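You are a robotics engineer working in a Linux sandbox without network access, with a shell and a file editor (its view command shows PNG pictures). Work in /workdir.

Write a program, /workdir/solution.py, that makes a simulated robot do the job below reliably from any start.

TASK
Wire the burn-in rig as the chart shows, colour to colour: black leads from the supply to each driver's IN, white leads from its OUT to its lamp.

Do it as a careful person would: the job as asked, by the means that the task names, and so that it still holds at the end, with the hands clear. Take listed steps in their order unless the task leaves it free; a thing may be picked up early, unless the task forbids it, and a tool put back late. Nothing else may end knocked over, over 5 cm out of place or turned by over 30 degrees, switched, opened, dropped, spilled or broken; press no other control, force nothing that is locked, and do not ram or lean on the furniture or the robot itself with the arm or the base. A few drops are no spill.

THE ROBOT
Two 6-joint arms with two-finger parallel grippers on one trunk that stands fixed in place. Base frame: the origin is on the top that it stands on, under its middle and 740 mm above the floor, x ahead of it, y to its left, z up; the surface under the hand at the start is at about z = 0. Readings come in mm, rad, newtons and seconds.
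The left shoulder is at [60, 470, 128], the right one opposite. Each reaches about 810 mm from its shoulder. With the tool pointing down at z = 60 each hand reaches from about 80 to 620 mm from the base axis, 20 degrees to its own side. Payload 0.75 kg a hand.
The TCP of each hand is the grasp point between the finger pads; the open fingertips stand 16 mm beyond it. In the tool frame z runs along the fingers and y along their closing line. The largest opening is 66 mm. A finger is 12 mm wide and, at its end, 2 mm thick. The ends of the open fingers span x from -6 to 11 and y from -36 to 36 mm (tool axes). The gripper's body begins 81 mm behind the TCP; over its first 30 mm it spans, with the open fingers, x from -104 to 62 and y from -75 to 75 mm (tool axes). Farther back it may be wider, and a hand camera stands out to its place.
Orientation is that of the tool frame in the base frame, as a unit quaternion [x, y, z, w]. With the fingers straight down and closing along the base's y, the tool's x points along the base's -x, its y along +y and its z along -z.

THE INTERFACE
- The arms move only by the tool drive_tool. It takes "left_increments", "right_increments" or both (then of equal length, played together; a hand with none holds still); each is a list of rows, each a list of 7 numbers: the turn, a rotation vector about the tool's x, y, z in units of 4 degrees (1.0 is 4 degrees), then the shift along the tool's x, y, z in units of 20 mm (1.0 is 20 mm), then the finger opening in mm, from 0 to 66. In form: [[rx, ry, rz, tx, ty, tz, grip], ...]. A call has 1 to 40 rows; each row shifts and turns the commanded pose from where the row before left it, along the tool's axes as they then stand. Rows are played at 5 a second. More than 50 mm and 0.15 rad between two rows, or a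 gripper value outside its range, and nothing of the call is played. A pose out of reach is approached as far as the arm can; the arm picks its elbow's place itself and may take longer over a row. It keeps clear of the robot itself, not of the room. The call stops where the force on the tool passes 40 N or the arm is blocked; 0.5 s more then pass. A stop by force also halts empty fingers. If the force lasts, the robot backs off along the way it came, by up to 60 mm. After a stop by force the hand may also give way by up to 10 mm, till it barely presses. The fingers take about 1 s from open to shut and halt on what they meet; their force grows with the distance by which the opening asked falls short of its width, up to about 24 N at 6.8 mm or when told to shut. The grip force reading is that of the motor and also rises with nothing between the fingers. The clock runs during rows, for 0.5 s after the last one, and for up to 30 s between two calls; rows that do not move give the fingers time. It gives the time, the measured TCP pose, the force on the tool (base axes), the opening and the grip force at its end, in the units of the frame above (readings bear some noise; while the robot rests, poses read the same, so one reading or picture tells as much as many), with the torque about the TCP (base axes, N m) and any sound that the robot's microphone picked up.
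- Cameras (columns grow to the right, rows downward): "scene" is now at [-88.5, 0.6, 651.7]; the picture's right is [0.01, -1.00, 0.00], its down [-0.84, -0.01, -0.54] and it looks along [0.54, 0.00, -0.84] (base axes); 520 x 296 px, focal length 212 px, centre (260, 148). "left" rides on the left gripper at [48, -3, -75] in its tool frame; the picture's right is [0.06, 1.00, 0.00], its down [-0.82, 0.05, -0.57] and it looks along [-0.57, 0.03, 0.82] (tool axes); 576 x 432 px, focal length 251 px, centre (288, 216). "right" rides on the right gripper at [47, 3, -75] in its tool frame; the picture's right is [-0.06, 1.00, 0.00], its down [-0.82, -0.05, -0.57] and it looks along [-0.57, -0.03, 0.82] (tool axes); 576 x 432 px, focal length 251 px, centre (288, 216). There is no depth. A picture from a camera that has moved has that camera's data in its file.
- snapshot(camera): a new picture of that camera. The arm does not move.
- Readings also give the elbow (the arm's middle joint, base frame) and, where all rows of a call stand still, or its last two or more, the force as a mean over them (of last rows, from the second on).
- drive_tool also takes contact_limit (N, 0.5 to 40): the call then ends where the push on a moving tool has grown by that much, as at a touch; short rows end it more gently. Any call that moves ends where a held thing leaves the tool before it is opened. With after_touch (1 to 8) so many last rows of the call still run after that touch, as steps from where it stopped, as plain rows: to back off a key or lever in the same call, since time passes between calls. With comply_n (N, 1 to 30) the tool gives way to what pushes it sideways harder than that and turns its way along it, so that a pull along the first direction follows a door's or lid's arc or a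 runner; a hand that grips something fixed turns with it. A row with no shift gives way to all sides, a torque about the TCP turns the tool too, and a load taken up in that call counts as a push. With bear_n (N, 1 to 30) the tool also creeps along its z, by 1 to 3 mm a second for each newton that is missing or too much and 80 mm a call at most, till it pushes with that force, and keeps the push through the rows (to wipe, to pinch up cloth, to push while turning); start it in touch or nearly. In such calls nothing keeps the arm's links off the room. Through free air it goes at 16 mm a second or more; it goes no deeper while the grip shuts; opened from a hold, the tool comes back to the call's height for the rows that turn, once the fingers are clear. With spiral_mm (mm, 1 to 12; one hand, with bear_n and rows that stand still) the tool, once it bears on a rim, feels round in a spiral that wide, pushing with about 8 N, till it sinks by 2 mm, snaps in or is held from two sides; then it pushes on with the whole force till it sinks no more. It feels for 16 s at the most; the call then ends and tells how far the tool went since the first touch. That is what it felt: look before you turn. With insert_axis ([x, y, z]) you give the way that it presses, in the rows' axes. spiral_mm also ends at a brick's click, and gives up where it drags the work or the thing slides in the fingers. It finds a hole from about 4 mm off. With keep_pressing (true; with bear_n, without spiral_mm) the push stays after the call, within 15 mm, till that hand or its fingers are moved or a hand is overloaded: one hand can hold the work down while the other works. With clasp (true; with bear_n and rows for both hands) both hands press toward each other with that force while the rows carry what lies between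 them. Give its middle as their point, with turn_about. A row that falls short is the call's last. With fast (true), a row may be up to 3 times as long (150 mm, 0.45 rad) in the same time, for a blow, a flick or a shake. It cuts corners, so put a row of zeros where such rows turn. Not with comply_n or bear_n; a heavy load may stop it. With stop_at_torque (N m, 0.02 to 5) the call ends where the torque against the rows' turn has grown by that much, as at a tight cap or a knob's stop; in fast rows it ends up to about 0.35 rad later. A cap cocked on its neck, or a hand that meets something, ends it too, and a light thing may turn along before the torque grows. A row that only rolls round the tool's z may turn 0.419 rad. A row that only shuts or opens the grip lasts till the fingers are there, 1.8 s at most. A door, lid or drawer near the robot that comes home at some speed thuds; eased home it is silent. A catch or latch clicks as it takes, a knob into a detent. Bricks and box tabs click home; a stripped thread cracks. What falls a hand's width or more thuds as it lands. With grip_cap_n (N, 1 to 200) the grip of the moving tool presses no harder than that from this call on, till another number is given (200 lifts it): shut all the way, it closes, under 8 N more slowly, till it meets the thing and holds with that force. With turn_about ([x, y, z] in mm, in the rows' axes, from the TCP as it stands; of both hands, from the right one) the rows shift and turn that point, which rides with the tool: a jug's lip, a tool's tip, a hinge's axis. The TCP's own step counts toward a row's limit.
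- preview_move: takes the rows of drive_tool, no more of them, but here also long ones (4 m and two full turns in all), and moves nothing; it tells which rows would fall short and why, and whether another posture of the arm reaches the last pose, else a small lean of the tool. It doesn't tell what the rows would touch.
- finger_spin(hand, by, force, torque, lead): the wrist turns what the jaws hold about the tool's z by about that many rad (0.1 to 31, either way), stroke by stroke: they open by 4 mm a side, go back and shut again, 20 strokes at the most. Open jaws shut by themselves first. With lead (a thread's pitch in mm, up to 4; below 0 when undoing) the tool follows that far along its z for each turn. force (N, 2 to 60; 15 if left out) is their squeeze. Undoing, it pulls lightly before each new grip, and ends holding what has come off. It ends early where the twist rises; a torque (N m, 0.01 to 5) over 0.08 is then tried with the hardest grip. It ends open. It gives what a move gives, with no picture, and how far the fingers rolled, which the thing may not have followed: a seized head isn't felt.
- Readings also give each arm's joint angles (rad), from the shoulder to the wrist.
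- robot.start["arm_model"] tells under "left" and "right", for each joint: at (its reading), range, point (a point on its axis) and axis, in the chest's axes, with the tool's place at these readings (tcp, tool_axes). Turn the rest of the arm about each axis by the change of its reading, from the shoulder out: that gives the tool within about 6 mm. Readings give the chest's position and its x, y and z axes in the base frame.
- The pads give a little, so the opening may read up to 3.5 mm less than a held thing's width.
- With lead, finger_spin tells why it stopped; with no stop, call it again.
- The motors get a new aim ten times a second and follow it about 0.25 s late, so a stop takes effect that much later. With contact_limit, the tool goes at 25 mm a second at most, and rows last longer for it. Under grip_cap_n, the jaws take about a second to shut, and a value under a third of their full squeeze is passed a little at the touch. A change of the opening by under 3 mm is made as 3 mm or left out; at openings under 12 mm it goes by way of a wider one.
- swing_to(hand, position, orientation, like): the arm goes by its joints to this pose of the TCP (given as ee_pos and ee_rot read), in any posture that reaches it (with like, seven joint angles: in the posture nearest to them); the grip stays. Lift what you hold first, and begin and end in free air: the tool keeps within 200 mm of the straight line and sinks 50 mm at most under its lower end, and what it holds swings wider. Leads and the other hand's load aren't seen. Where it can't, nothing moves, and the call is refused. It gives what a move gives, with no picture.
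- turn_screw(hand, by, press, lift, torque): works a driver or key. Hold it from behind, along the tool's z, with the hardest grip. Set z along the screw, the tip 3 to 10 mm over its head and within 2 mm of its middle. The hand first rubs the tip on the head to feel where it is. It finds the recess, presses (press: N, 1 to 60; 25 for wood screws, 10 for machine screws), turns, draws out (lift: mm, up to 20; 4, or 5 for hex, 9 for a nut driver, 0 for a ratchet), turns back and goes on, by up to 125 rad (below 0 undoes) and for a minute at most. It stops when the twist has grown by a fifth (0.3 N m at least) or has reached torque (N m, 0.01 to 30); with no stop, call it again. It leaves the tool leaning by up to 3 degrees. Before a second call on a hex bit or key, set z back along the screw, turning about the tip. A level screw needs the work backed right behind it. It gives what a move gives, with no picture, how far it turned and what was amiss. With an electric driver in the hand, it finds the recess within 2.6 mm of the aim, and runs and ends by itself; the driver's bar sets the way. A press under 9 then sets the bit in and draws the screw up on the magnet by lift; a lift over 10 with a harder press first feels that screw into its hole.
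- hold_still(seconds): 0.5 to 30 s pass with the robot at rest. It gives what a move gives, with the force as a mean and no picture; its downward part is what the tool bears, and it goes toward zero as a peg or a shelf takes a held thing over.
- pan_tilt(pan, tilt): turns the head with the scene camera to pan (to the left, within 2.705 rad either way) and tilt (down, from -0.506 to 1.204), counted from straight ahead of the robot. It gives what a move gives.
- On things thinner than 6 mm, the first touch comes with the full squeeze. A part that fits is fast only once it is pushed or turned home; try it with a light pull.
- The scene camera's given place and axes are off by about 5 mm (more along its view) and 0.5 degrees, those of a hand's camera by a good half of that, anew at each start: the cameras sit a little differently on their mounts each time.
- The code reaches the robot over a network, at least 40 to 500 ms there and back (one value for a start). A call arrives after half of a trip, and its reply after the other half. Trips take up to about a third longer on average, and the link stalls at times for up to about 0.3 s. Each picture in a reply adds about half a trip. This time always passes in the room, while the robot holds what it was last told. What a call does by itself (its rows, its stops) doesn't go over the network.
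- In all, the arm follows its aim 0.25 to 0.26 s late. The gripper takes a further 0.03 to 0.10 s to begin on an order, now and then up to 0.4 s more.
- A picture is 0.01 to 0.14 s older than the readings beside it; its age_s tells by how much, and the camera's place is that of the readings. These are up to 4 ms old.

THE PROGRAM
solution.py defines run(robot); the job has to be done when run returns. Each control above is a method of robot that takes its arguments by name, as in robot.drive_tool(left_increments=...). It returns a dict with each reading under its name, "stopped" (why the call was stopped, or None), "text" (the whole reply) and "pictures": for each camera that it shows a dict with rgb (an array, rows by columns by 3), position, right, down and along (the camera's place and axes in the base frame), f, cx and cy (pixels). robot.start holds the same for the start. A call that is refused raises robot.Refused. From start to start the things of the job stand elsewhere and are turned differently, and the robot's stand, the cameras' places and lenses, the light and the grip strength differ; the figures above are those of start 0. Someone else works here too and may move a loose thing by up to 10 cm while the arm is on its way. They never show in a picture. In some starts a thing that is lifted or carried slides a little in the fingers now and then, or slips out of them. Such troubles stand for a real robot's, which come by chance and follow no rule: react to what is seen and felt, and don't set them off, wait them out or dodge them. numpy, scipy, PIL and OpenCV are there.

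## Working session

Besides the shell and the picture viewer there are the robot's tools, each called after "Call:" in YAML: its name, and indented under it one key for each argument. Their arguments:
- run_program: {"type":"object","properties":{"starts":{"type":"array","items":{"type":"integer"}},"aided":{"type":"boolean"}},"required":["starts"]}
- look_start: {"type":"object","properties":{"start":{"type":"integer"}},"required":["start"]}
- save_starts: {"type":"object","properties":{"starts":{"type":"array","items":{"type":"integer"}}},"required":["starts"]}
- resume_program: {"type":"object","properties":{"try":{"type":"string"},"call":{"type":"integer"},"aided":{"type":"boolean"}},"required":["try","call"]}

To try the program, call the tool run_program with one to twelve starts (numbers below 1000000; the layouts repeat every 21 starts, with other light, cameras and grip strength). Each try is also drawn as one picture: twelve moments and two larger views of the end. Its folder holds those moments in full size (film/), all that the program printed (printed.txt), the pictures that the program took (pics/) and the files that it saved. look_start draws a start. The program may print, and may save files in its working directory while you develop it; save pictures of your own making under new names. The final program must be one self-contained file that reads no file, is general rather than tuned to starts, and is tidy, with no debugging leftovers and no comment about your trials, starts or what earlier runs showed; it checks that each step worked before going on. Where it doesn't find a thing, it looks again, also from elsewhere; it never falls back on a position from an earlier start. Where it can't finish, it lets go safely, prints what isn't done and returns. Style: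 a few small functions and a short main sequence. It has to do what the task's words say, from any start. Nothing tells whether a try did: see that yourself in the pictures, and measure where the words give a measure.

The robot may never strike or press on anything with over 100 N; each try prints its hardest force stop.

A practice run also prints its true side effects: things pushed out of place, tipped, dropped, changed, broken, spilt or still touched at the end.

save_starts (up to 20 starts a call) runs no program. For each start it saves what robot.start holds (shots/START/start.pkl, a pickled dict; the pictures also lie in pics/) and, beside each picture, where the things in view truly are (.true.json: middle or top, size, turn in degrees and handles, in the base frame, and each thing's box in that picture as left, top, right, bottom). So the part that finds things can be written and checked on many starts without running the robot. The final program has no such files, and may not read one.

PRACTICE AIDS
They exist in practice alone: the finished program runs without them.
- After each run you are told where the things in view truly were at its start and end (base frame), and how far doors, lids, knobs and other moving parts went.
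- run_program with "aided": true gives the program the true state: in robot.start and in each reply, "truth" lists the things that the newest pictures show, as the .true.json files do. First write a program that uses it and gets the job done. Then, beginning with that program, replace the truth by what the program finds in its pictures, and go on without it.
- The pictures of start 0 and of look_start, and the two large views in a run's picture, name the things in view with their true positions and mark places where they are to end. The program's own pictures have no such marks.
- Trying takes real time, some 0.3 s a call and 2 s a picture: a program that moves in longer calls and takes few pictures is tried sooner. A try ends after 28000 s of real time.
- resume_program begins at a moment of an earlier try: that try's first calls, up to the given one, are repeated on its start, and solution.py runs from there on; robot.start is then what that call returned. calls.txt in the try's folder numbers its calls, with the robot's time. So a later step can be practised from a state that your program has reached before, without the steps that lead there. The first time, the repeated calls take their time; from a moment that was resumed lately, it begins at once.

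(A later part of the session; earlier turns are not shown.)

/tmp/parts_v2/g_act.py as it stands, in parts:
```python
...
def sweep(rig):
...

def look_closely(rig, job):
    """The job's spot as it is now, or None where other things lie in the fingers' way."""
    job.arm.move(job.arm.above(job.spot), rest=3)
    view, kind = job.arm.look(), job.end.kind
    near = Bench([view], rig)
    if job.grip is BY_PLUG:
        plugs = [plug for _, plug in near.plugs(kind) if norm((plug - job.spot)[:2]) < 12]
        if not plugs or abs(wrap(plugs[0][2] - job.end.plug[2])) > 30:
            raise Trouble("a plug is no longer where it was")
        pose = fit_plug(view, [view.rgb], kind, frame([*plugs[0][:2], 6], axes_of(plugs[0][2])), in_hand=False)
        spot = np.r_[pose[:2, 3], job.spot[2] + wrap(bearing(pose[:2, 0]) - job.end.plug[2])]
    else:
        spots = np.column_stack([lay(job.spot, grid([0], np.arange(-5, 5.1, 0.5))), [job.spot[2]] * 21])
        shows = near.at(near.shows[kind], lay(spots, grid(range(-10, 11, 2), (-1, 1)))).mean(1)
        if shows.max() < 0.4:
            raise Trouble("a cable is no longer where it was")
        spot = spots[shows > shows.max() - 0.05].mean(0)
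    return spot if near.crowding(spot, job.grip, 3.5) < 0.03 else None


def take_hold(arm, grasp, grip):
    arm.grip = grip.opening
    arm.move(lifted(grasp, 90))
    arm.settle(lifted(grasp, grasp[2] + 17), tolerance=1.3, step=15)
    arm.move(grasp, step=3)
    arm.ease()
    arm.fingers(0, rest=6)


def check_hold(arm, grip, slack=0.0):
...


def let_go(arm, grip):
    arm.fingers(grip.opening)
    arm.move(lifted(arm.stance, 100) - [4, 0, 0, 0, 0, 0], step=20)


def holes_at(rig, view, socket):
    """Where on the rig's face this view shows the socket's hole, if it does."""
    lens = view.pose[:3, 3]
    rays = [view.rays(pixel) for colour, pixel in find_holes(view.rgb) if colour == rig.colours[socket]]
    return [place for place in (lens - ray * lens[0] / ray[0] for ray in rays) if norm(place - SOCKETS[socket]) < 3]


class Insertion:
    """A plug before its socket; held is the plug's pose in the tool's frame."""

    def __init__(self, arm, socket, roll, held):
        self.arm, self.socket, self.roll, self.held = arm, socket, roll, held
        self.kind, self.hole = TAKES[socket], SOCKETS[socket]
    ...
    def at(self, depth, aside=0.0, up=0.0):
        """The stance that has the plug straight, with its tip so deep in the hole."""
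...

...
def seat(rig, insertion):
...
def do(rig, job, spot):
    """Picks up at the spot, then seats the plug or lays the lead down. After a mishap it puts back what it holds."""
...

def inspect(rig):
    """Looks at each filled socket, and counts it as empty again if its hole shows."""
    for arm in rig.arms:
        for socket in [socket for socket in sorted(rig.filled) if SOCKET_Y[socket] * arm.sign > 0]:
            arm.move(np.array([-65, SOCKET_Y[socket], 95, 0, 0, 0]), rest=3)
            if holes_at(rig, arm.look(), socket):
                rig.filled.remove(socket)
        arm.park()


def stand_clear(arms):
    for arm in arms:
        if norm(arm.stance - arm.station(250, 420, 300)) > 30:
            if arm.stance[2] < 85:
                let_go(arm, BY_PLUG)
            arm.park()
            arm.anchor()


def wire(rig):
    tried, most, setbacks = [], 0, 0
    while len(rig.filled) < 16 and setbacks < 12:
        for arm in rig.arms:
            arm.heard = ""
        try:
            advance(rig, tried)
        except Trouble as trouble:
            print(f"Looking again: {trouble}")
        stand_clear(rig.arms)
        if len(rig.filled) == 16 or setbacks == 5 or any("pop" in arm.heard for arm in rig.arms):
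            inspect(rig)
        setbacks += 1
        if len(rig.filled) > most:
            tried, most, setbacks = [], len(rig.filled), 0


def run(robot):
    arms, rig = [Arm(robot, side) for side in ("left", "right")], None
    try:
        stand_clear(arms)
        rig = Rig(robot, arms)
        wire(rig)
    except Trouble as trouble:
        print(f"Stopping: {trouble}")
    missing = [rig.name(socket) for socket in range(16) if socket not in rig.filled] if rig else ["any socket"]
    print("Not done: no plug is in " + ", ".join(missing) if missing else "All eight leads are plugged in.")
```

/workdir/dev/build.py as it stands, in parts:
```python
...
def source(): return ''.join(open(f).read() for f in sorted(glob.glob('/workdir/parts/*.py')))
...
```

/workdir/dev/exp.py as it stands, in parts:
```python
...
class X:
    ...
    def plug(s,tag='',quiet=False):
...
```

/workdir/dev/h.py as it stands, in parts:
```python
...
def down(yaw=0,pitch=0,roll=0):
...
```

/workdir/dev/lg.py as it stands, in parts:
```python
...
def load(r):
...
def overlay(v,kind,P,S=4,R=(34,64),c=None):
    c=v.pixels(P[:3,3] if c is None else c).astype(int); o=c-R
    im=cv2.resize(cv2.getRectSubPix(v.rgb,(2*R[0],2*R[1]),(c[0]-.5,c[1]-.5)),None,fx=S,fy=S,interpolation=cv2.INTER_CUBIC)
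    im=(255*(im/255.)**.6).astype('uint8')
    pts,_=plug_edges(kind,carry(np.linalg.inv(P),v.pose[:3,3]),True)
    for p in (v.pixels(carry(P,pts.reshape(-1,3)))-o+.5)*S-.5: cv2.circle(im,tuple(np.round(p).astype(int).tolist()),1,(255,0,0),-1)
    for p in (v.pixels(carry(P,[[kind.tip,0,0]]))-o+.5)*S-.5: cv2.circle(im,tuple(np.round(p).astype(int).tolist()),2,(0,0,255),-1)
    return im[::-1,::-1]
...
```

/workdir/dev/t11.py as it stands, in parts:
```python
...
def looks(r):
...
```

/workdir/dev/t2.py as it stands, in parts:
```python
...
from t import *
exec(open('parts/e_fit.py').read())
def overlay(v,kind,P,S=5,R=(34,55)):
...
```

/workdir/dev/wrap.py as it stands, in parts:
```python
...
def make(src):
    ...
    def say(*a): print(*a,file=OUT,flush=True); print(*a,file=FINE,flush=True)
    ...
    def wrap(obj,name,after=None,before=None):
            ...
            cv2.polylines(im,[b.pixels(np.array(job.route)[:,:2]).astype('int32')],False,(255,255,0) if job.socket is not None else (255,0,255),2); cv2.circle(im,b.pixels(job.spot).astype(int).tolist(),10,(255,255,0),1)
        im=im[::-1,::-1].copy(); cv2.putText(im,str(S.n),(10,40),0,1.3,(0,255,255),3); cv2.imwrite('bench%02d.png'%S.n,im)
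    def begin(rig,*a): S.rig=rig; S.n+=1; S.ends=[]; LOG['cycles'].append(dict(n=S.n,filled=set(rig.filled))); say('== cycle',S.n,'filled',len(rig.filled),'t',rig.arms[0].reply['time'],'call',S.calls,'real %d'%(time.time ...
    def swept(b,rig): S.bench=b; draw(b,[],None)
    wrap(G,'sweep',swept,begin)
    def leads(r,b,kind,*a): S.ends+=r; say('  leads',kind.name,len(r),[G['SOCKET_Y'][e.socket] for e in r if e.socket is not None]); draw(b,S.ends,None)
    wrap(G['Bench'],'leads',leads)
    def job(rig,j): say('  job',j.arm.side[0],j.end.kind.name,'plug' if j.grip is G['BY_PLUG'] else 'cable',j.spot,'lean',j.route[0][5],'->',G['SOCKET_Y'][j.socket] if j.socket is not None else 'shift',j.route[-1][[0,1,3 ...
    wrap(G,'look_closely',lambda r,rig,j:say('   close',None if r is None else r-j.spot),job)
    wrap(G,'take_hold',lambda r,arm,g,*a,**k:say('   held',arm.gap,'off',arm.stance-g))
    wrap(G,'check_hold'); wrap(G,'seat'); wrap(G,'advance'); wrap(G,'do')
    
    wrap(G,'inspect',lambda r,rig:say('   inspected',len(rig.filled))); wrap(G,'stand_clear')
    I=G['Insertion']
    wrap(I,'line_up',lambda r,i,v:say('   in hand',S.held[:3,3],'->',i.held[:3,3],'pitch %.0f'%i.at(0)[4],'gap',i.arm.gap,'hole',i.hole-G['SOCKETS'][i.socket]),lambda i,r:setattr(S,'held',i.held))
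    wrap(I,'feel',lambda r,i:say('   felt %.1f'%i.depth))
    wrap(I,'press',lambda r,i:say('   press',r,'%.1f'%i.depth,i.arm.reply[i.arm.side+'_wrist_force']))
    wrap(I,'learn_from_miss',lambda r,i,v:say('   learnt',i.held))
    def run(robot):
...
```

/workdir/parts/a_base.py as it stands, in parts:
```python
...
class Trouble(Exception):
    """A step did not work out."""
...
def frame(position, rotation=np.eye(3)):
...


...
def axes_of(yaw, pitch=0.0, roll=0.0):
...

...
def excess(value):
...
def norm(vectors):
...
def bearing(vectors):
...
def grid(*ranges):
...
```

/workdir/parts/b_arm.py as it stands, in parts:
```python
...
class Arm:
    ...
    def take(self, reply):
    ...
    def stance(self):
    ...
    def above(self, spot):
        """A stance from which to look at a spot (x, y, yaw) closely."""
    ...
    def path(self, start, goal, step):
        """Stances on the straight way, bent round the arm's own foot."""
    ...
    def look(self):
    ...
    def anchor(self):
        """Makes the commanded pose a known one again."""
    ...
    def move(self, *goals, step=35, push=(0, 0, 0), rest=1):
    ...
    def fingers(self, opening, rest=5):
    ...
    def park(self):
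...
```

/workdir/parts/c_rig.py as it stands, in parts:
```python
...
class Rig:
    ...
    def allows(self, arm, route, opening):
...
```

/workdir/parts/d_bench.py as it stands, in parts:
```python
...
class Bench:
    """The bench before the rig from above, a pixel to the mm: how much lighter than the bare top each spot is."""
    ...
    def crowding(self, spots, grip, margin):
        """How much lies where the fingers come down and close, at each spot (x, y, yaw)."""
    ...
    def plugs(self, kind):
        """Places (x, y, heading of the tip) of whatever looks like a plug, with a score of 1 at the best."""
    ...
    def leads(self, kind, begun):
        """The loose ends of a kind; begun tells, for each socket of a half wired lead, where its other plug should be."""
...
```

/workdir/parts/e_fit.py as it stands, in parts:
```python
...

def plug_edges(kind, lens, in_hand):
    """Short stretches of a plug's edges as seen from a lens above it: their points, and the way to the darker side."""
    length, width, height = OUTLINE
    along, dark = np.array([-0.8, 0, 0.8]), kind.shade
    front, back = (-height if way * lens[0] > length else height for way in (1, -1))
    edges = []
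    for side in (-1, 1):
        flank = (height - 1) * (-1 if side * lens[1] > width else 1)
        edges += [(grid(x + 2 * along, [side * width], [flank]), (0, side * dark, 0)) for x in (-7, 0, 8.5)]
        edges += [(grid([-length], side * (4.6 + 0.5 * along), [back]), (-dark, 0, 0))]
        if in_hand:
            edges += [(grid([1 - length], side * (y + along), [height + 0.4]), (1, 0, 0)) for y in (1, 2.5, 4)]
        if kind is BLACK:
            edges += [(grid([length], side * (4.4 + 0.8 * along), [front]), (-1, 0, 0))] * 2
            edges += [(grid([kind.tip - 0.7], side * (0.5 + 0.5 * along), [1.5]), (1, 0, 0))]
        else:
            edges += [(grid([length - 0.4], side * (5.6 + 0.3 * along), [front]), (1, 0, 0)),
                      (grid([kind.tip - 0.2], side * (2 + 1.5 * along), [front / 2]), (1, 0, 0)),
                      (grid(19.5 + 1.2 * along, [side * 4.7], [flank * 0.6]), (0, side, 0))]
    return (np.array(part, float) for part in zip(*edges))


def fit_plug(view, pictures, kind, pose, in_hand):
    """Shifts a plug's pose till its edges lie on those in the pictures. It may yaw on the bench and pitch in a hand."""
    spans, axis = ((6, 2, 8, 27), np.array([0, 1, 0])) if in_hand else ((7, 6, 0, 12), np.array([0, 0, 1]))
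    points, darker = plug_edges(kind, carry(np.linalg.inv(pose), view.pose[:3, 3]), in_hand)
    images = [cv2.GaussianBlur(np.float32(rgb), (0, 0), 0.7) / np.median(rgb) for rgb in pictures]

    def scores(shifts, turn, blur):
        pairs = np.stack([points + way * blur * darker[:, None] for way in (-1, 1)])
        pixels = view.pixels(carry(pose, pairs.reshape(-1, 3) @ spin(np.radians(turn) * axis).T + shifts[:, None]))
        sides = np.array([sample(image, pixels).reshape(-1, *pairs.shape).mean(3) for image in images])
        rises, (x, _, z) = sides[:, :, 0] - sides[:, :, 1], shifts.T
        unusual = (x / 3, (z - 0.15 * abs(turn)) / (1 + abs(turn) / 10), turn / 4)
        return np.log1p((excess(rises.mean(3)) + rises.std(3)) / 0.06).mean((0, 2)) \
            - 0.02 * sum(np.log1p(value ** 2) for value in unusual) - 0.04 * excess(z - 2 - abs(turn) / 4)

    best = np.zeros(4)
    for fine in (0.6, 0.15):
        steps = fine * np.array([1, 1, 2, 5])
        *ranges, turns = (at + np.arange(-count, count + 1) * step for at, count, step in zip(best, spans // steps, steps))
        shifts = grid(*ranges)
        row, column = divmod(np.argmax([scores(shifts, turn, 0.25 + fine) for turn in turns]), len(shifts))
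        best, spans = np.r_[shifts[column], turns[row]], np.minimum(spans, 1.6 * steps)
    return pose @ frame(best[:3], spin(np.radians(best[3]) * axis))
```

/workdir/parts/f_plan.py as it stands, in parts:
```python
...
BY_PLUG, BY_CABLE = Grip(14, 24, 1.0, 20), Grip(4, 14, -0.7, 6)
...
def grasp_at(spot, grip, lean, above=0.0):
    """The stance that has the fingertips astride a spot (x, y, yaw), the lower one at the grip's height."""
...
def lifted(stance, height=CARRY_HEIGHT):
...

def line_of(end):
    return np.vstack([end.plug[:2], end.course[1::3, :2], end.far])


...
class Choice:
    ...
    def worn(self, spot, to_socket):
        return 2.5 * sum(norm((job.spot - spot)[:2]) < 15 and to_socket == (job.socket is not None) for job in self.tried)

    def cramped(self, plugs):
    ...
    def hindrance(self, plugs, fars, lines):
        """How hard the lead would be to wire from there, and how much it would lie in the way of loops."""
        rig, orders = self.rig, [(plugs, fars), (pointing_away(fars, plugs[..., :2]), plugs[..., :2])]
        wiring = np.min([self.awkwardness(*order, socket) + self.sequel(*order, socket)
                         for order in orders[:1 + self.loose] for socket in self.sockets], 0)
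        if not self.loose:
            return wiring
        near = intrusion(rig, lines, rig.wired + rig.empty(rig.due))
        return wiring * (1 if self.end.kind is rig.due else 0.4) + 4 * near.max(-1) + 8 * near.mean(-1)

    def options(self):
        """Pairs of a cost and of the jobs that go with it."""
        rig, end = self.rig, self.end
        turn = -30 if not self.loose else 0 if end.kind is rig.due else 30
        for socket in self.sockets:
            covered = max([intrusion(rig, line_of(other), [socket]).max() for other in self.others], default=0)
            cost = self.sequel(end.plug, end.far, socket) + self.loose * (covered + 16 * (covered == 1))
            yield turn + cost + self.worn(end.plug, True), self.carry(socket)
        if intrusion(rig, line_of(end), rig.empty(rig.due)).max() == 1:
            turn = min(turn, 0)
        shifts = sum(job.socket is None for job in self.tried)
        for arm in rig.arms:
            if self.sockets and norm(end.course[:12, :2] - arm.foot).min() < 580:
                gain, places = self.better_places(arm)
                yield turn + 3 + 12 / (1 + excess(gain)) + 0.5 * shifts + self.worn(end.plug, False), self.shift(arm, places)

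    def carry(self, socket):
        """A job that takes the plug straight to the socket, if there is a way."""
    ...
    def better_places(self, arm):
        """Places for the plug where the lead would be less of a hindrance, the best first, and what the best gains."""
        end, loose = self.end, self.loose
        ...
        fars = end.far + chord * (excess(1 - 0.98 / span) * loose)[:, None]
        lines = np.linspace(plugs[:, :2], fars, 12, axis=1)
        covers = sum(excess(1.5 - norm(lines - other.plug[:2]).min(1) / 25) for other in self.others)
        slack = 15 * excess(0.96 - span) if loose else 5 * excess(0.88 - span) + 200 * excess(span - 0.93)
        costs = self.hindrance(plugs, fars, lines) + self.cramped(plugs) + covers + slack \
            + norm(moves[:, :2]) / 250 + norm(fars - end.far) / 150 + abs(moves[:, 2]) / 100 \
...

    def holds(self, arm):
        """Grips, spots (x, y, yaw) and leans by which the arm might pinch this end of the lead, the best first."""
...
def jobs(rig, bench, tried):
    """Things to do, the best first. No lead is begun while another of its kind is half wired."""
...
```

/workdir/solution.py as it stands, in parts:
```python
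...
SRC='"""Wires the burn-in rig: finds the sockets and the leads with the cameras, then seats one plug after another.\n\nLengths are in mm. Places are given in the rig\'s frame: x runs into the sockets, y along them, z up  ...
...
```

View /tmp/abs1.png

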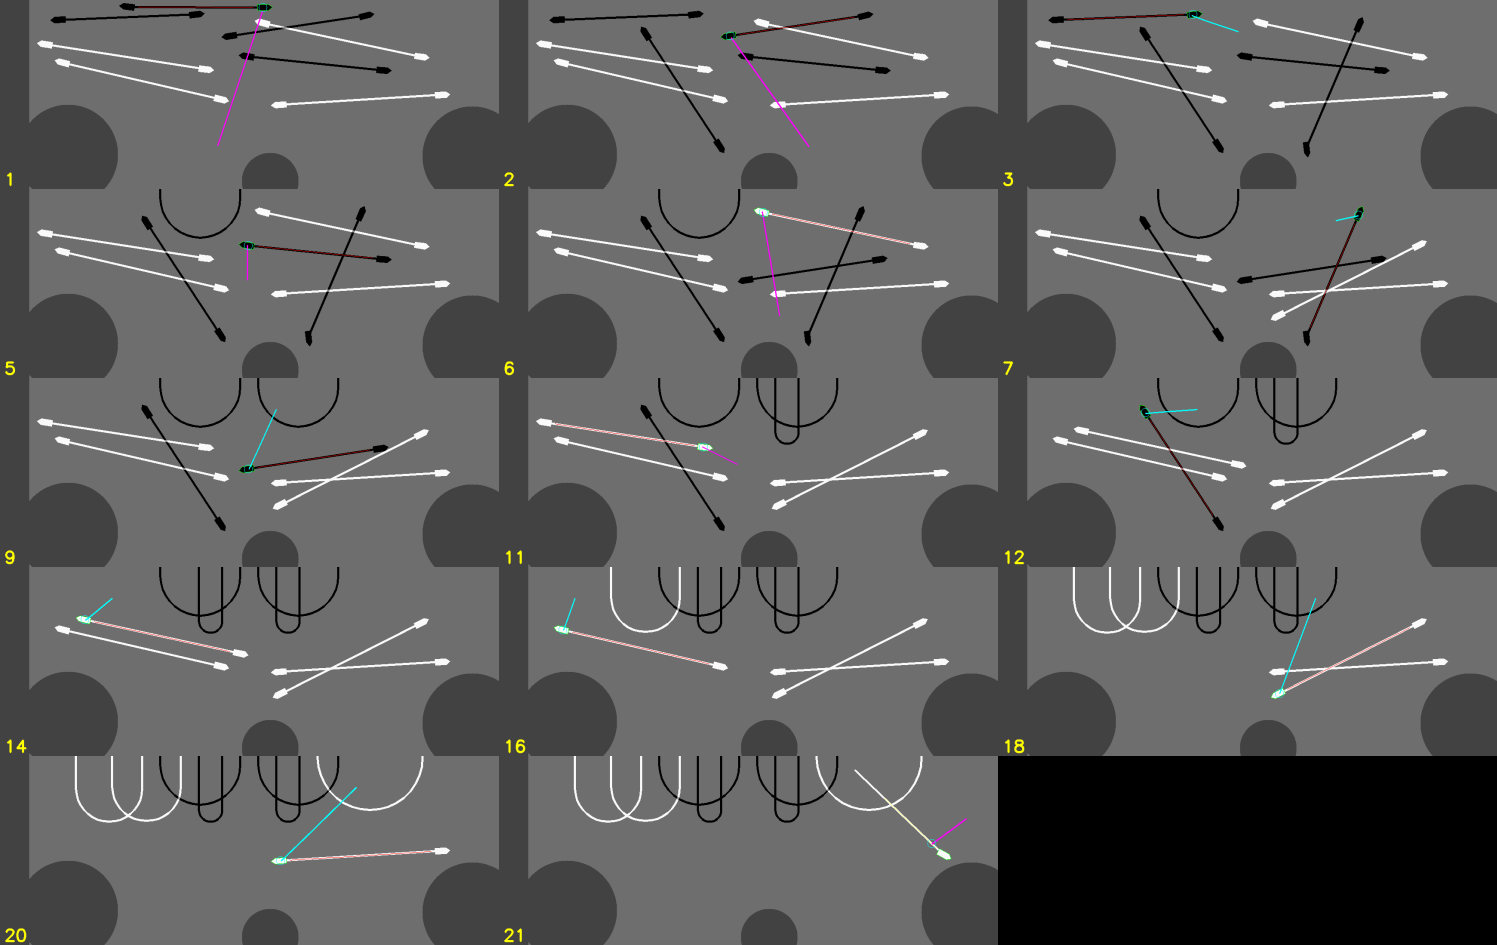

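```bash
cd /workdir && cat > dev/ed.py <<'E'
def sub(f,a,b):
    s=open('/workdir/parts/'+f).read(); assert s.count(a)==1,(f,a,s.count(a)); open('/workdir/parts/'+f,'w').write(s.replace(a,b))
def between(f,a,b,new):
    s=open('/workdir/parts/'+f).read(); i=s.index(a); j=s.index(b,i) if b else len(s); open('/workdir/parts/'+f,'w').write(s[:i]+new+s[j:])
E
python3 - <<'E'
import sys; sys.path.insert(0,'dev')
from ed import *
sub('f_plan.py',"end.course[1::3, :2], end.far])","end.course[:, :2], end.far])")
sub('f_plan.py','''        return wiring * (1 if self.end.kind is rig.due else 0.4) + 4 * near.max(-1) + 8 * near.mean(-1)
''','''        crossings = excess(14 - self.bench.at(self.room, lines)).sum(-1) / 22
        return wiring * (1 if self.end.kind is rig.due else 0.4) + 5 * near.max(-1) + 8 * near.mean(-1) + crossings
''')
sub('f_plan.py','''        lines = np.linspace(plugs[:, :2], fars, 12, axis=1)
        covers = sum(excess(1.5 - norm(lines - other.plug[:2]).min(1) / 25) for other in self.others)
''','')
sub('f_plan.py',"self.hindrance(plugs, fars, lines) + self.cramped(plugs) + covers + slack","self.hindrance(plugs, fars, np.linspace(plugs[:, :2], fars, 32, axis=1)) + self.cramped(plugs) + slack")
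sub('f_plan.py','''        turn = -30 if not self.loose else 0 if end.kind is rig.due else 30
''','''        above = self.bench.shows[WHITE if end.kind is BLACK else BLACK]
        buried = 2 * self.bench.at(above, lay(end.course, grid((0, 3, 6), [0]))).max()
        turn = -30 if not self.loose else buried if end.kind is rig.due else 30
''')
sub('f_plan.py',"            turn = min(turn, 0)\n","            turn = min(turn, buried)\n")
between('g_act.py','def look_closely','def take_hold','''def look_closely(rig, job, tolerance):
    """The job's spot as it is now, or None where other things lie in the fingers' way."""
    job.arm.move(job.arm.above(job.spot), rest=3)
    view, kind = job.arm.look(), job.end.kind
    near = Bench([view], rig)
    if job.grip is BY_PLUG:
        pose = fit_plug(view, [view.rgb], kind, frame([*job.spot[:2], 6], axes_of(job.end.plug[2])), in_hand=False)
        spot = np.r_[pose[:2, 3], job.spot[2] + wrap(bearing(pose[:2, 0]) - job.end.plug[2])]
        if near.at(np.maximum(near.tinted, near.shows[kind]), lay(spot, grid(range(-10, 11, 2), range(-5, 6)))).mean() < 0.65:
            raise Trouble("a plug is no longer where it was")
    else:
        spots = np.column_stack([lay(job.spot, grid([0], np.arange(-5, 5.1, 0.5))), [job.spot[2]] * 21])
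        shows = near.at(near.shows[kind], lay(spots, grid(range(-10, 11, 2), (-1, 1)))).mean(1)
        spot = spots[shows > shows.max() - 0.05].mean(0)
        if shows.max() < 0.4:
            return None
    return spot if near.crowding(spot, job.grip, 5) < tolerance else None


''')
between('g_act.py','def let_go','def holes_at','''def let_go(arm, grip):
    arm.fingers(grip.opening)
    back = arm.stance - np.r_[20 * arm.pose[:3, 2] + [2, 0, 0], 0, 0, 0]
    arm.move(back, lifted(back, 105), step=20)


def roll_over(rig, arm, spot, way):
    """Lays down a plug that was lying on its side, so far turned that it tips onto its face."""
    for lean in (50 * way, -50 * way):
        goal = grasp_at(spot, BY_PLUG, lean, above=5)
        if rig.allows(arm, [lifted(goal, 45), goal], BY_PLUG.opening):
            arm.move(lifted(arm.stance, 45), lifted(goal, 45), goal, step=10)
            return True
    return False


''')
between('g_act.py','def do(','def inspect','''def do(rig, job, spot, attempt):
    """Picks up at the spot, then seats the plug or lays the lead down. After a mishap it puts back what it holds."""
    arm, grasp = job.arm, grasp_at(spot, job.grip, job.route[0][5])
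    slack = 0 if job.socket is not None else 3
    take_hold(arm, grasp, job.grip)
    check_hold(arm, job.grip, slack)
    if job.end.kind is WHITE and job.grip is BY_PLUG and on_its_side(arm) and roll_over(rig, arm, spot, (-1) ** attempt):
        raise Trouble("a flat plug lay on its side")
    held = carry(np.linalg.inv(arm.pose), [*spot[:2], 6 + abs(grasp[5]) / 10]) * [1, 0, 1]
    try:
        arm.move(lifted(grasp), *job.route[2:], step=20)
        check_hold(arm, job.grip, slack)
        if job.socket is not None:
            seat(rig, Insertion(arm, job.socket, job.route[-1][5], frame(held, DOWN)))
    except Trouble:
        if arm.gap > 1.5:
            back = np.r_[min(arm.stance[0], -45), arm.stance[1:]]
            arm.move(back, lifted(back), *job.route[-2:0:-1], grasp + [0, 0, 3, 0, 0, 0], step=20)
        raise
    rig.left_at[job.socket if job.end.socket is None else job.end.socket] = job.leaves
    let_go(arm, job.grip)


def advance(rig, tried):
    """Seats one more plug, or else moves a lead so that it can be done. At a spot tried before it is less choosy."""
    earlier = tried[:]
    for job in jobs(rig, sweep(rig), earlier):
        if not tries_at(job.spot, tried[len(earlier):]):
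            tried.append(job)
            spot = look_closely(rig, job, 0.05 + 0.04 * tries_at(job.spot, earlier))
            if spot is not None:
                return do(rig, job, spot, tries_at(job.spot, earlier))
            job.arm.park()
    raise Trouble("no lead can be taken hold of")


''')
sub('g_act.py','''def let_go(arm, grip):''','''def on_its_side(arm):
    return arm.gap < OUTLINE[1] + OUTLINE[2] - 0.4


def let_go(arm, grip):''')
sub('f_plan.py','''def line_of(end):''','''def tries_at(spot, tried):
    return sum(norm((job.spot - spot)[:2]) < 15 for job in tried)


def line_of(end):''')
sub('f_plan.py',"2.5 * sum(norm((job.spot - spot)[:2]) < 15 and to_socket == (job.socket is not None) for job in self.tried)","2.5 * tries_at(spot, [job for job in self.tried if to_socket == (job.socket is not None)])")
between('g_act.py','def stand_clear','def wire','''def stand_clear(arms):
    """Lets go and parks the arms, at a second or third try if need be."""
    for arm in arms * 3:
        if norm(arm.stance - arm.home) > 30:
            with suppress(Trouble):
                if arm.stance[2] < 85:
                    let_go(arm, BY_PLUG)
                arm.park()
            with suppress(Trouble):
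                arm.anchor()


''')
sub('g_act.py','''        if len(rig.filled) == 16 or setbacks == 5 or any("pop" in arm.heard for arm in rig.arms):
            inspect(rig)
''','''        if len(rig.filled) == 16 or setbacks == 6 or any("pop" in arm.heard for arm in rig.arms):
            with suppress(Trouble):
                inspect(rig)
            stand_clear(rig.arms)
''')
sub('g_act.py',"setbacks < 12","setbacks < 15")
sub('g_act.py','''        print(f"Stopping: {trouble}")
''','''        print(f"Stopping: {trouble}")
        stand_clear(arms)
''')
s=open('dev/wrap.py').read()
s=s.replace("def job(rig,j): say","def job(rig,j,*a): say").replace("lambda r,rig,j:say('   close'","lambda r,rig,j,*a:say('   close'")
s=s.replace("wrap(G,'check_hold');","wrap(G,'roll_over',lambda r,rig,arm,*a:say('   rolled',r,arm.stance,arm.gap)); wrap(G,'check_hold');")
open('dev/wrap.py','w').write(s)
E
cat > /tmp/x.py <<'E'
import sys; sys.path.insert(0,'/workdir/dev')
from t11 import *
R=[]
for k in range(6):
  for rig,name,v,kind,grip,spot,res in looks(f'019_start{k}'):
    if grip is not BY_PLUG: continue
    rgb=v.rgb; near=Bench([v],rig); o=[]
    for off in ([0,0],[-30,0],[18,0],[0,16],[-60,0],[10,-12]):
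        P=fit_plug(v,[rgb],kind,frame([*lay(spot,[off])[0],6],axes_of(spot[2])),False); new=np.r_[P[:2,3],bearing(P[:2,0])]
        o.append(near.at(np.maximum(near.tinted, near.shows[kind]), lay(new, grid(range(-10, 11, 2), range(-5, 6)))).mean())
    R.append(o)
    if o[0]<0.85: print(name,kind.name,res,np.round(o,2).tolist())
print(np.percentile(R,[0,5,50,95,100],axis=0).round(2).tolist())
E
python3 /tmp/x.py & python3 dev/abs.py 1 3 4; wait
```

```text
1 24  p p p p BB p' BpB BB p' BB WW WW WW WpW
3 21  p p BB BB p p' BB BB WW WW WW p WW
4 23  p BB BB p p p' BB BB WW WpW p WW p WW
[[0.91, 0.0, 0.13, 0.0, 0.0, 0.0], [1.0, 0.0, 0.51, 0.0, 0.0, 0.01], [1.0, 0.48, 0.91, 0.36, 0.27, 0.36], [1.0, 0.88, 1.0, 0.7, 0.65, 0.86], [1.0, 1.0, 1.0, 1.0, 0.73, 1.0]]
```

```bash
cd /workdir && python3 - <<'E'
import sys; sys.path.insert(0,'dev')
from ed import *
sub('g_act.py',".mean() < 0.65:",".mean() < 0.82:")
E
awk '/  job/{k=$3; j=$0} /in hand/{ if ($0 ~ /gap 1[01]\./) {print FILENAME,k,$0; p=2; next} } p>0{print "      ",$0; p--}' runs/01[6-9]*/detail.txt | grep -A2 black | cut -c1-150
```

```text
runs/019_start4/detail.txt black    in hand [-2.6 -0.  11.8] -> [-1.7  0.   8.2] pitch 16 gap 10.8 hole [ 0.  -0.1 -0.4]
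          felt 3.0
          press True 10.2 [1.9, -2.5, -3.5]
```

```bash
cd /workdir && python3 - <<'E'
import sys; sys.path.insert(0,'dev')
from ed import *
sub('e_fit.py','''def plug_edges(kind, lens, in_hand):''','''def on_its_side(gap):
    return gap < OUTLINE[1] + OUTLINE[2] - 0.4


def plug_edges(kind, outline, lens, in_hand):''')
sub('e_fit.py',"length, width, height = OUTLINE","length, width, height = outline")
sub('e_fit.py',"    points, darker = plug_edges(kind, carry(","    outline = np.take(OUTLINE, (0, 2, 1)) if on_its_side(view.gap) else OUTLINE\n    points, darker = plug_edges(kind, outline, carry(")
sub('g_act.py','''def on_its_side(arm):
    return arm.gap < OUTLINE[1] + OUTLINE[2] - 0.4


''','')
sub('g_act.py',"on_its_side(arm) and","on_its_side(arm.gap) and")
E
sed -i 's/plug_edges(kind,carry/plug_edges(kind,OUTLINE,carry/' dev/lg.py
cat > dev/mk.py <<'E'
import sys; sys.path.insert(0,'/workdir/dev')
import build
src=build.source()+''.join(open(f).read() for f in sys.argv[1:]); compile(src,'s','exec')
open('/workdir/solution.py','w').write("import sys; sys.path.insert(0,'/workdir/dev')\nimport wrap\nSRC=%r\nrun=wrap.make(SRC)\n"%src)
print(src.count('\n'),'lines')
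E
cat > dev/x_roll.py <<'E'

def wire(rig):
    bench = sweep(rig)
    spots = []
    for end in bench.leads(WHITE, {})[:8]:
        arm = rig.arms[int(end.plug[1] < 0)]
        spot = np.r_[end.plug[:2], wrap(end.plug[2])]
        if end.plug[0] < -90 and bench.crowding(spot, BY_PLUG, 6) < 0.02 and all(norm(end.far - s[1][:2]) > 5 for s in spots) \
                and all(rig.allows(arm, [grasp_at(spot, BY_PLUG, l)], 24) for l in (0, 50, -50)):
            spots.append((arm, spot))
    print(spots)
    for arm, spot in spots[:3]:
        for lean, way in ((-22, 1), (0, 1), (0, -1), (22, -1), (0, 1), (0, 1), (0, 0)):
            arm.move(arm.above(spot), rest=3)
            view = arm.look()
            plugs = [p for _, p in Bench([view], rig).plugs(WHITE) if norm((p - spot)[:2]) < 40 and abs(wrap(p[2] - spot[2])) < 60]
            if not plugs:
                print("lost"); break
            pose = fit_plug(view, [view.rgb], WHITE, frame([*plugs[0][:2], 6], axes_of(plugs[0][2])), in_hand=False)
            new = np.r_[pose[:2, 3], wrap(bearing(pose[:2, 0]), spot[2])]
            print("  moved", new - spot); spot = new
            try:
                take_hold(arm, grasp_at(spot, BY_PLUG, lean), BY_PLUG)
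                print(arm.side, spot, "lean", lean, "gap", arm.gap, "then roll", way, way and roll_over(rig, arm, spot, way))
                let_go(arm, BY_PLUG)
                arm.grip = 66
            except Trouble as t:
                print(t); stand_clear(rig.arms)
        stand_clear(rig.arms)
E
python3 dev/mk.py dev/x_roll.py
```

```text
1106 lines
```

Call:
run_program:
  starts: [3,5]
  aided: true

```text
start 3: the program ran to its end; ended at 283 s after 177 calls; force stops 1, the hardest at 46 N; side effects: none; picture: runs/020_start3/film.png
truly, at the start (base frame, mm): black lead middle [331.0, 177.0, 3.0]; round plug middle [282.0, 326.0, 6.0], turned 18.0 degrees; round plug middle [378.0, 28.0, 6.0], turned -162.0 degrees; black lead middle [371.0, -197.0, 3.0]; round plug middle [360.0, -41.0, 6.0], turned 4.0 degrees; round plug middle [379.0, -353.0, 6.0], turned -176.0 degrees; black lead middle [366.0, 314.0, 4.0]; round plug middle [390.0, 467.0, 6.0], turned -3.0 degrees; round plug middle [317.0, 167.0, 6.0], turned 162.0 degrees; black lead middle [314.0, -150.0, 3.0]; round plug middle [318.0, 6.0, 6.0], turned -2.0 degrees; round plug middle [308.0, -306.0, 6.0], turned 178.0 degrees; white lead middle [176.0, 256.0, 3.0]; flat plug middle [193.0, 441.0, 6.0], turned -6.0 degrees; flat plug middle [155.0, 71.0, 6.0], turned 174.0 degrees; white lead middle [196.0, -128.0, 3.0]
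truly, at the end (base frame, mm): black lead middle [331.0, 177.0, 3.0]; round plug middle [282.0, 326.0, 6.0], turned 18.0 degrees; round plug middle [378.0, 28.0, 6.0], turned -162.0 degrees; black lead middle [371.0, -197.0, 3.0]; round plug middle [360.0, -41.0, 6.0], turned 4.0 degrees; round plug middle [379.0, -353.0, 6.0], turned -176.0 degrees; black lead middle [366.0, 314.0, 4.0]; round plug middle [390.0, 467.0, 6.0], turned -3.0 degrees; round plug middle [317.0, 167.0, 6.0], turned 162.0 degrees; black lead middle [314.0, -150.0, 3.0]; round plug middle [318.0, 6.0, 6.0], turned -2.0 degrees; round plug middle [308.0, -306.0, 6.0], turned 178.0 degrees; white lead middle [155.0, 281.0, 4.0]; flat plug middle [215.0, 456.0, 7.0], turned 46.0 degrees; flat plug middle [123.0, 99.0, 7.0], turned 97.0 degrees; white lead middle [197.0, -123.0, 3.0]
[(<sol.Arm object at 0x7f6ec9778d70>, array([-267.2,   22.6,  -96.6]))]
  moved [1.4 0.5 0.6]
left [-265.8   23.1  -96. ] lean -22 gap 14.8 then roll 1 True
  moved [ 1.8 -1.9 -0.5]
left [-264.    21.2  -96.5] lean 0 gap 12.8 then roll 1 True
  moved [-9.6 -9.6 -1.1]
left [-273.6   11.6  -97.6] lean 0 gap 10.4 then roll -1 True
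  moved [-13.    8.1   0.1]
the left arm did not get there: stopped in row 18 (left hand): the force on the tool passed its limit at 46 N (the readings are from after the stop); the commanded pose is now the measured one
  moved [-3.5 31.   9.5]
left [-290.1   50.7  -88. ] lean 0 gap 11.0 then roll 1 True
  moved [-3.   0.4 -1. ]
left [-293.1   51.1  -89. ] lean 0 gap 11.0 then roll 1 True
  moved [-4.1 -0.1 -2.5]
left [-297.2   51.   -91.5] lean 0 gap 11.0 then roll 0 0
Not done: no plug is in the green lamp's socket for the white lead, the red lamp's socket for the white lead, the green driver's socket for the white lead, the green driver's socket for the black lead, the red driver's socket for the white lead, the red driver's socket for the black lead, the red supply's socket for the black lead, the green supply's socket for the black lead, the blue supply's socket for the black lead, the yellow supply's socket for the black lead, the yellow driver's socket for the black lead, the yellow driver's socket for the white lead, the blue driver's socket for the black lead, the blue driver's socket for the white lead, the blue lamp's socket for the white lead, the yellow lamp's socket for the white lead

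start 5: the program ran to its end; ended at 421 s after 242 calls; force stops 0; side effects: none; picture: runs/020_start5/film.png
truly, at the start (base frame, mm): black lead middle [370.0, 287.0, 3.0]; round plug middle [374.0, 443.0, 6.0], turned -2.0 degrees; round plug middle [362.0, 131.0, 6.0], turned 178.0 degrees; black lead middle [280.0, -199.0, 4.0]; round plug middle [275.0, -43.0, 6.0], turned 3.0 degrees; round plug middle [280.0, -355.0, 6.0], turned -178.0 degrees; black lead middle [385.0, 143.0, 3.0]; round plug middle [389.0, 299.0, 6.0], turned -2.0 degrees; round plug middle [377.0, -13.0, 6.0], turned 178.0 degrees; black lead middle [357.0, -115.0, 3.0]; round plug middle [315.0, 35.0, 6.0], turned 15.0 degrees; round plug middle [397.0, -266.0, 6.0], turned -165.0 degrees; white lead middle [160.0, 255.0, 3.0]; flat plug middle [183.0, 439.0, 6.0], turned -8.0 degrees; flat plug middle [134.0, 71.0, 6.0], turned 172.0 degrees; white lead middle [124.0, -98.0, 3.0]
truly, at the end (base frame, mm): black lead middle [370.0, 287.0, 3.0]; round plug middle [374.0, 443.0, 6.0], turned -2.0 degrees; round plug middle [362.0, 131.0, 6.0], turned 178.0 degrees; black lead middle [280.0, -199.0, 4.0]; round plug middle [275.0, -43.0, 6.0], turned 3.0 degrees; round plug middle [280.0, -355.0, 6.0], turned -180.0 degrees; black lead middle [385.0, 143.0, 3.0]; round plug middle [389.0, 299.0, 6.0], turned -2.0 degrees; round plug middle [377.0, -13.0, 6.0], turned 178.0 degrees; black lead middle [357.0, -115.0, 3.0]; round plug middle [315.0, 35.0, 6.0], turned 15.0 degrees; round plug middle [397.0, -266.0, 6.0], turned -165.0 degrees; white lead middle [160.0, 255.0, 3.0]; flat plug middle [183.0, 439.0, 6.0], turned -8.0 degrees; flat plug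 middle [134.0, 71.0, 6.0], turned 172.0 degrees; white lead middle [124.0, -98.0, 3.0]
[(<sol.Arm object at 0x7ffbb3970d70>, array([-172.5,   74.8,  -99.6])), (<sol.Arm object at 0x7ffbb3940a50>, array([-184.6, -144.4,  103.4]))]
  moved [-0.   0.3 -1.1]
left [-172.5   75.1 -100.8] lean -22 gap 13.9 then roll 1 True
  moved [ 5.7 -1.6  0. ]
left [-166.8   73.5 -100.8] lean 0 gap 12.7 then roll 1 True
  moved [ 1.7 -1.  -0.6]
left [-165.1   72.5 -101.3] lean 0 gap 12.7 then roll -1 True
  moved [-0.8  1.6 -0.6]
left [-165.9   74.2 -101.9] lean 22 gap 14.6 then roll -1 True
  moved [-7.1  5.6 -0.1]
left [-173.    79.8 -102. ] lean 0 gap 12.7 then roll 1 True
  moved [ 2.  -2.   0.6]
left [-171.    77.8 -101.4] lean 0 gap 13.0 then roll 1 True
  moved [ 1.1 -3.  -0.4]
left [-169.8   74.7 -101.8] lean 0 gap 12.7 then roll 0 0
  moved [0.3 1.  0.9]
right [-184.2 -143.4  104.3] lean -22 gap 14.3 then roll 1 True
  moved [-6.6 -5.9  0.5]
right [-190.8 -149.3  104.8] lean 0 gap 12.7 then roll 1 True
  moved [-1.4 -1.4  2.8]
right [-192.2 -150.7  107.7] lean 0 gap 12.7 then roll -1 True
  moved [-2.1  1.7 -2. ]
right [-194.3 -148.9  105.7] lean 22 gap 14.3 then roll -1 True
  moved [2.5 1.3 1.7]
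right [-191.8 -147.6  107.3] lean 0 gap 12.7 then roll 1 True
  moved [-0.5 -1.4 -0.7]
right [-192.3 -149.   106.6] lean 0 gap 12.7 then roll 1 True
  moved [-0.6 -4.4  0.4]
right [-192.9 -153.3  107. ] lean 0 gap 13.0 then roll 0 0
Not done: no plug is in the green lamp's socket for the white lead, the red lamp's socket for the white lead, the green driver's socket for the white lead, the green driver's socket for the black lead, the red driver's socket for the white lead, the red driver's socket for the black lead, the red supply's socket for the black lead, the green supply's socket for the black lead, the blue supply's socket for the black lead, the yellow supply's socket for the black lead, the yellow driver's socket for the black lead, the yellow driver's socket for the white lead, the blue driver's socket for the black lead, the blue driver's socket for the white lead, the blue lamp's socket for the white lead, the yellow lamp's socket for the white lead
```

```bash
cd /workdir && grep -n "stopped" -B22 -A3 runs/020_start3/fine.txt | cut -c1-150 | head -40; ls runs/020_start3/film; python3 - <<'E'
import pickle,numpy as np,sys
sys.path.insert(0,'dev')
from lg import *
L,V,rig=load('020_start3'); a=rig.arms[0]; print(rig.mast,a.foot,a.points,a.tool[:3,3])
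E
```

```text
87-     178.3 take_hold l [-278.9   24.2   18.5  -98.3   -2.1   -1.7] 23.5 [0.2, -6.2, -1.7]  
88-     180.3 take_hold l [-279.    24.7   18.5  -98.1   -2.1   -1.9] 10.4 [1.3, -5.7, 0.0]  
89-   held 10.4 off [-5.7 11.1  1.5 -0.5 -2.1 -1.9]
90-     183.8 roll_over l [-268.2   31.2   17.6  -96.1   -9.5  -49.5] 10.1 [8.2, -0.7, 30.4]  
91-   rolled True [-268.2   31.2   17.6  -96.1   -9.5  -49.5] 10.1
92-     186.9 let_go l [-271.6   30.5   22.8  -96.4   -9.2  -50. ] 22.9 [-1.6, 0.8, 6.8]  
93-     188.9 let_go l [-255.8   32.1   78.8  -92.6  -20.8  -48.1] 24.1 [-1.7, 1.2, -4.5]  
94-     191.9 wire l [-262.9    5.    97.1  -96.4   -0.9   -0.2] 65.8 [3.2, -10.2, -0.3]  
95-     193.9 take_hold l [-293.8   10.6   99.1 -100.6    2.4   18.9] 24.1 [-0.1, -10.6, 0.0]  
96-     195.7 take_hold l [-305.4   21.4   45.5 -101.5    2.1   17.6] 24.1 [0.7, -2.9, 4.2]  
97-     196.7 take_hold l [-305.9   22.    44.2 -101.4    1.8   17.9] 24.1 [0.5, 9.3, -0.1]  
98-     197.7 take_hold l [-304.8   21.2   43.  -101.4    1.4   18.3] 24.1 [1.9, 8.7, 0.1]  
99-     198.7 take_hold l [-303.7   20.9   41.2 -101.5    1.    18.6] 24.1 [-0.5, 8.8, -0.5]  
100-     199.7 take_hold l [-300.8   20.4   39.7 -100.7    0.7   19.4] 24.1 [1.2, 7.1, 0.7]  
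101-     200.7 take_hold l [-299.4   22.    36.6 -100.7   -0.3   20.2] 24.1 [0.7, 7.9, 0.3]  
102-     201.7 take_hold l [-297.2   22.5   34.9 -100.4   -0.6   20.4] 24.1 [-0.6, 8.3, 0.4]  
103-     202.7 take_hold l [-296.3   22.9   35.4 -100.    -0.8   20.9] 24.1 [0.3, 9.7, 0.2]  
104-     203.6 take_hold l [-294.4   22.9   34.5  -99.9   -1.1   21.3] 24.1 [0.4, 6.6, 0.3]  
105-     205.7 take_hold l [-295.8   23.9   21.7 -100.1   -0.3   21.5] 24.1 [0.2, -1.9, 8.7]  
106-     206.7 take_hold l [-296.7   24.    21.5 -102.6   -1.1   20.7] 23.8 [1.6, -3.5, -0.1]  
107-     208.8 take_hold l [-298.8   24.4   21.2 -102.4   -1.1   20.2] 11.0 [0.6, -2.5, -0.1]  
108-   held 11.0 off [-6.5  2.   2.4 -4.9 -1.1 -1.8]
109:     213.0 roll_over l [-275.1   52.    18.3  -96.9  -15.1  -48.9] 11.0 [-1.3, 2.5, 2.0]  stopped in row 18 (left hand): the force on the tool pas
110:  TROUBLE in drive : the left arm did not get there: stopped in row 18 (left hand): the force on the tool passed its limit at 46 N (the readings a
111-     214.8 let_go l [-278.3   51.4   22.3  -97.   -15.2  -49.7] 22.6 [-2.2, 1.5, 7.4]  
112-     216.6 let_go l [-264.7   46.9  101.9  -96.8  -16.   -49.8] 24.1 [-1.7, 1.1, -5.6]  
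113-     220.7 park l [-161.3  370.2  297.3    0.4   -1.1   -0.6] 66.1 [-5.6, 0.1, -6.6]  
00_0s.png
01_16s.png
02_35s.png
03_58s.png
04_79s.png
05_98s.png
06_120s.png
07_142s.png
08_170s.png
09_215s.png
10_255s.png
11_283s.png
[-415.3  -49.1] [-351.2  420.2] [[ 60.  469.9  80. ]
 [ 60.  469.9 128. ]
 [137.2 374.5 408.2]
 [262.6 219.6 424.9]
 [325.4 142.2 433.2]
 [324.4 143.3 328.5]] [323.7 144.3 233.5]
```

```bash
cd /workdir && grep -h -E "roll_over|let_go" runs/020_start*/fine.txt | cut -c1-120 | head -48; sed -n 1,400p runs/020_start3/calls.txt | grep -n -i -E "short|clear|limit" | cut -c1-400 | head
```

```text
     130.6 roll_over l [-278.1   26.6   43.4  -96.    -0.2   46.7] 12.8 [0.6, -1.1, 1.6]  
     132.4 let_go l [-278.1   26.9   43.1  -95.9   -0.1   47. ] 23.8 [1.3, -2.0, 1.6]  
     134.4 let_go l [-291.4   29.2  127.2  -95.7   -0.6   44. ] 23.8 [0.9, 0.8, -5.5]  
     157.1 roll_over l [-284.5   21.7   46.8  -99.9    0.7   41.9] 12.8 [0.1, -1.9, 2.7]  
     158.9 let_go l [-284.5   22.4   46.6  -99.8    0.5   42. ] 23.8 [-0.3, -1.4, 2.1]  
     160.9 let_go l [-297.5   16.9  132.7 -102.4    1.3   35.2] 23.8 [0.1, 0.3, -6.0]  
     183.8 roll_over l [-268.2   31.2   17.6  -96.1   -9.5  -49.5] 10.1 [8.2, -0.7, 30.4]  
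     186.9 let_go l [-271.6   30.5   22.8  -96.4   -9.2  -50. ] 22.9 [-1.6, 0.8, 6.8]  
     188.9 let_go l [-255.8   32.1   78.8  -92.6  -20.8  -48.1] 24.1 [-1.7, 1.2, -4.5]  
     213.0 roll_over l [-275.1   52.    18.3  -96.9  -15.1  -48.9] 11.0 [-1.3, 2.5, 2.0]  stopped in row 18 (left hand):
     214.8 let_go l [-278.3   51.4   22.3  -97.   -15.2  -49.7] 22.6 [-2.2, 1.5, 7.4]  
     216.6 let_go l [-264.7   46.9  101.9  -96.8  -16.   -49.8] 24.1 [-1.7, 1.1, -5.6]  
     240.7 roll_over l [-277.7   54.8   19.4  -88.    -0.4  -50.1] 11.0 [0.3, 1.7, 2.9]  
     242.5 let_go l [-279.6   54.2   21.8  -87.8   -0.4  -50.8] 22.0 [1.7, 2.2, 12.3]  
     244.3 let_go l [-265.5   56.4  104.1  -87.6   -0.8  -50.3] 23.8 [-2.4, 1.4, -5.1]  
     258.7 roll_over l [-281.2   54.5   18.7  -88.8   -0.4  -50. ] 11.0 [-0.2, 1.3, 1.8]  
     260.5 let_go l [-283.3   53.9   21.8  -88.9   -0.3  -51. ] 22.0 [-4.5, 6.2, 9.5]  
     262.3 let_go l [-268.    54.7  102.1  -88.7   -0.9  -50.5] 23.8 [-0.2, 0.3, -4.9]  
     276.8 let_go l [-296.5   52.4   18.   -91.8   -0.1    0.1] 23.8 [1.1, -0.7, -0.8]  
     278.8 let_go l [-300.7   52.3  105.2  -91.7   -0.2    0.1] 23.8 [-0.5, 1.8, -5.5]  
     139.6 roll_over l [-185.1   79.7   21.6 -100.8   -0.1   49.9] 13.0 [0.5, -3.0, 2.7]  
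     141.4 let_go l [-184.9   79.8   21.2 -100.7    0.2   50. ] 23.6 [-1.3, -1.9, 5.0]  
     143.5 let_go l [-202.5   84.7  105.8 -100.6    0.6   49.6] 23.9 [0.6, 1.4, -5.6]  
     160.6 roll_over l [-178.9   77.5   21.5 -100.8    0.1   49.7] 12.7 [0.3, -2.4, 3.2]  
     162.4 let_go l [-179.1   77.9   21.  -100.7    0.3   49.7] 23.6 [-0.5, -1.5, 4.4]  
     164.5 let_go l [-197.7   82.1  105.7 -100.8    0.5   49.4] 23.9 [0.7, 1.2, -6.5]  
     180.5 roll_over l [-152.9   74.3   19.3 -101.2   -0.3  -50.3] 13.0 [-2.0, 2.3, 3.2]  
     182.8 let_go l [-153.8   74.4   21.  -101.3   -0.2  -50.8] 23.2 [-2.6, 2.9, 3.1]  
     184.7 let_go l [-139.9   71.8  100.9 -101.2   -0.4  -51.4] 23.9 [-2.0, 1.2, -5.2]  
     204.2 roll_over l [-153.3   76.3   19.7 -102.1   -0.2  -50.1] 13.0 [0.0, 2.4, 6.0]  
     206.5 let_go l [-154.    76.3   21.1 -102.2   -0.2  -50.3] 23.2 [0.7, 0.8, 2.9]  
     208.4 let_go l [-140.    73.3  100.8 -101.8   -0.8  -50.8] 23.9 [-1.2, -0.4, -5.0]  
     223.8 roll_over l [-185.5   83.5   21.6 -102.2    0.3   50. ] 12.7 [0.7, -2.3, 3.7]  
     225.6 let_go l [-185.8   84.    21.1 -102.2    0.2   49.9] 23.2 [1.6, -0.2, 4.1]  
     227.7 let_go l [-204.4   87.   106.2 -102.3    0.8   49.7] 23.9 [2.0, 0.8, -6.0]  
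     243.6 roll_over l [-183.7   80.4   22.3 -101.7    0.4   50. ] 13.0 [-0.3, -2.0, 2.3]  
     245.7 let_go l [-184.1   80.9   21.5 -101.9    0.2   49.9] 23.9 [0.2, -1.5, 2.6]  
     247.8 let_go l [-202.8   83.3  107.  -102.3    0.8   49.8] 23.9 [0.7, 1.8, -6.0]  
     263.1 let_go l [-168.2   75.9   16.7 -102.4    0.     0.2] 23.9 [-1.0, 0.6, 0.0]  
     265.1 let_go l [-170.3   75.4  106.3 -102.3    0.1    0.3] 23.9 [0.9, 0.0, -5.5]  
     289.6 roll_over r [-172.  -145.5   19.4  104.2   -0.5   50.2] 13.0 [-3.1, -3.8, 6.2]  
     291.5 let_go r [-172.8 -146.    19.7  104.3   -0.7   50.5] 22.3 [-5.7, -7.0, 9.9]  
     293.3 let_go r [-159.5 -143.5  100.3  104.    -1.1   50.7] 23.9 [-0.5, -0.8, -5.3]  
     308.4 roll_over r [-178.  -150.4   18.2  104.6   -0.5   49.7] 12.7 [0.1, 1.9, 3.4]  
     310.3 let_go r [-179.4 -150.9   19.8  104.6   -0.5   50.4] 22.3 [-2.1, -3.0, 10.7]  
     312.1 let_go r [-166.4 -147.9  101.   104.5   -1.3   50.7] 23.9 [-0.2, 0.4, -5.0]  
     330.1 roll_over r [-206.2 -156.3   21.   108.     0.   -49.5] 12.7 [0.9, 1.1, 3.3]  
     332.0 let_go r [-206.2 -156.5   20.6  107.8    0.2  -49.6] 23.9 [-0.5, 1.5, 3.7]  
```

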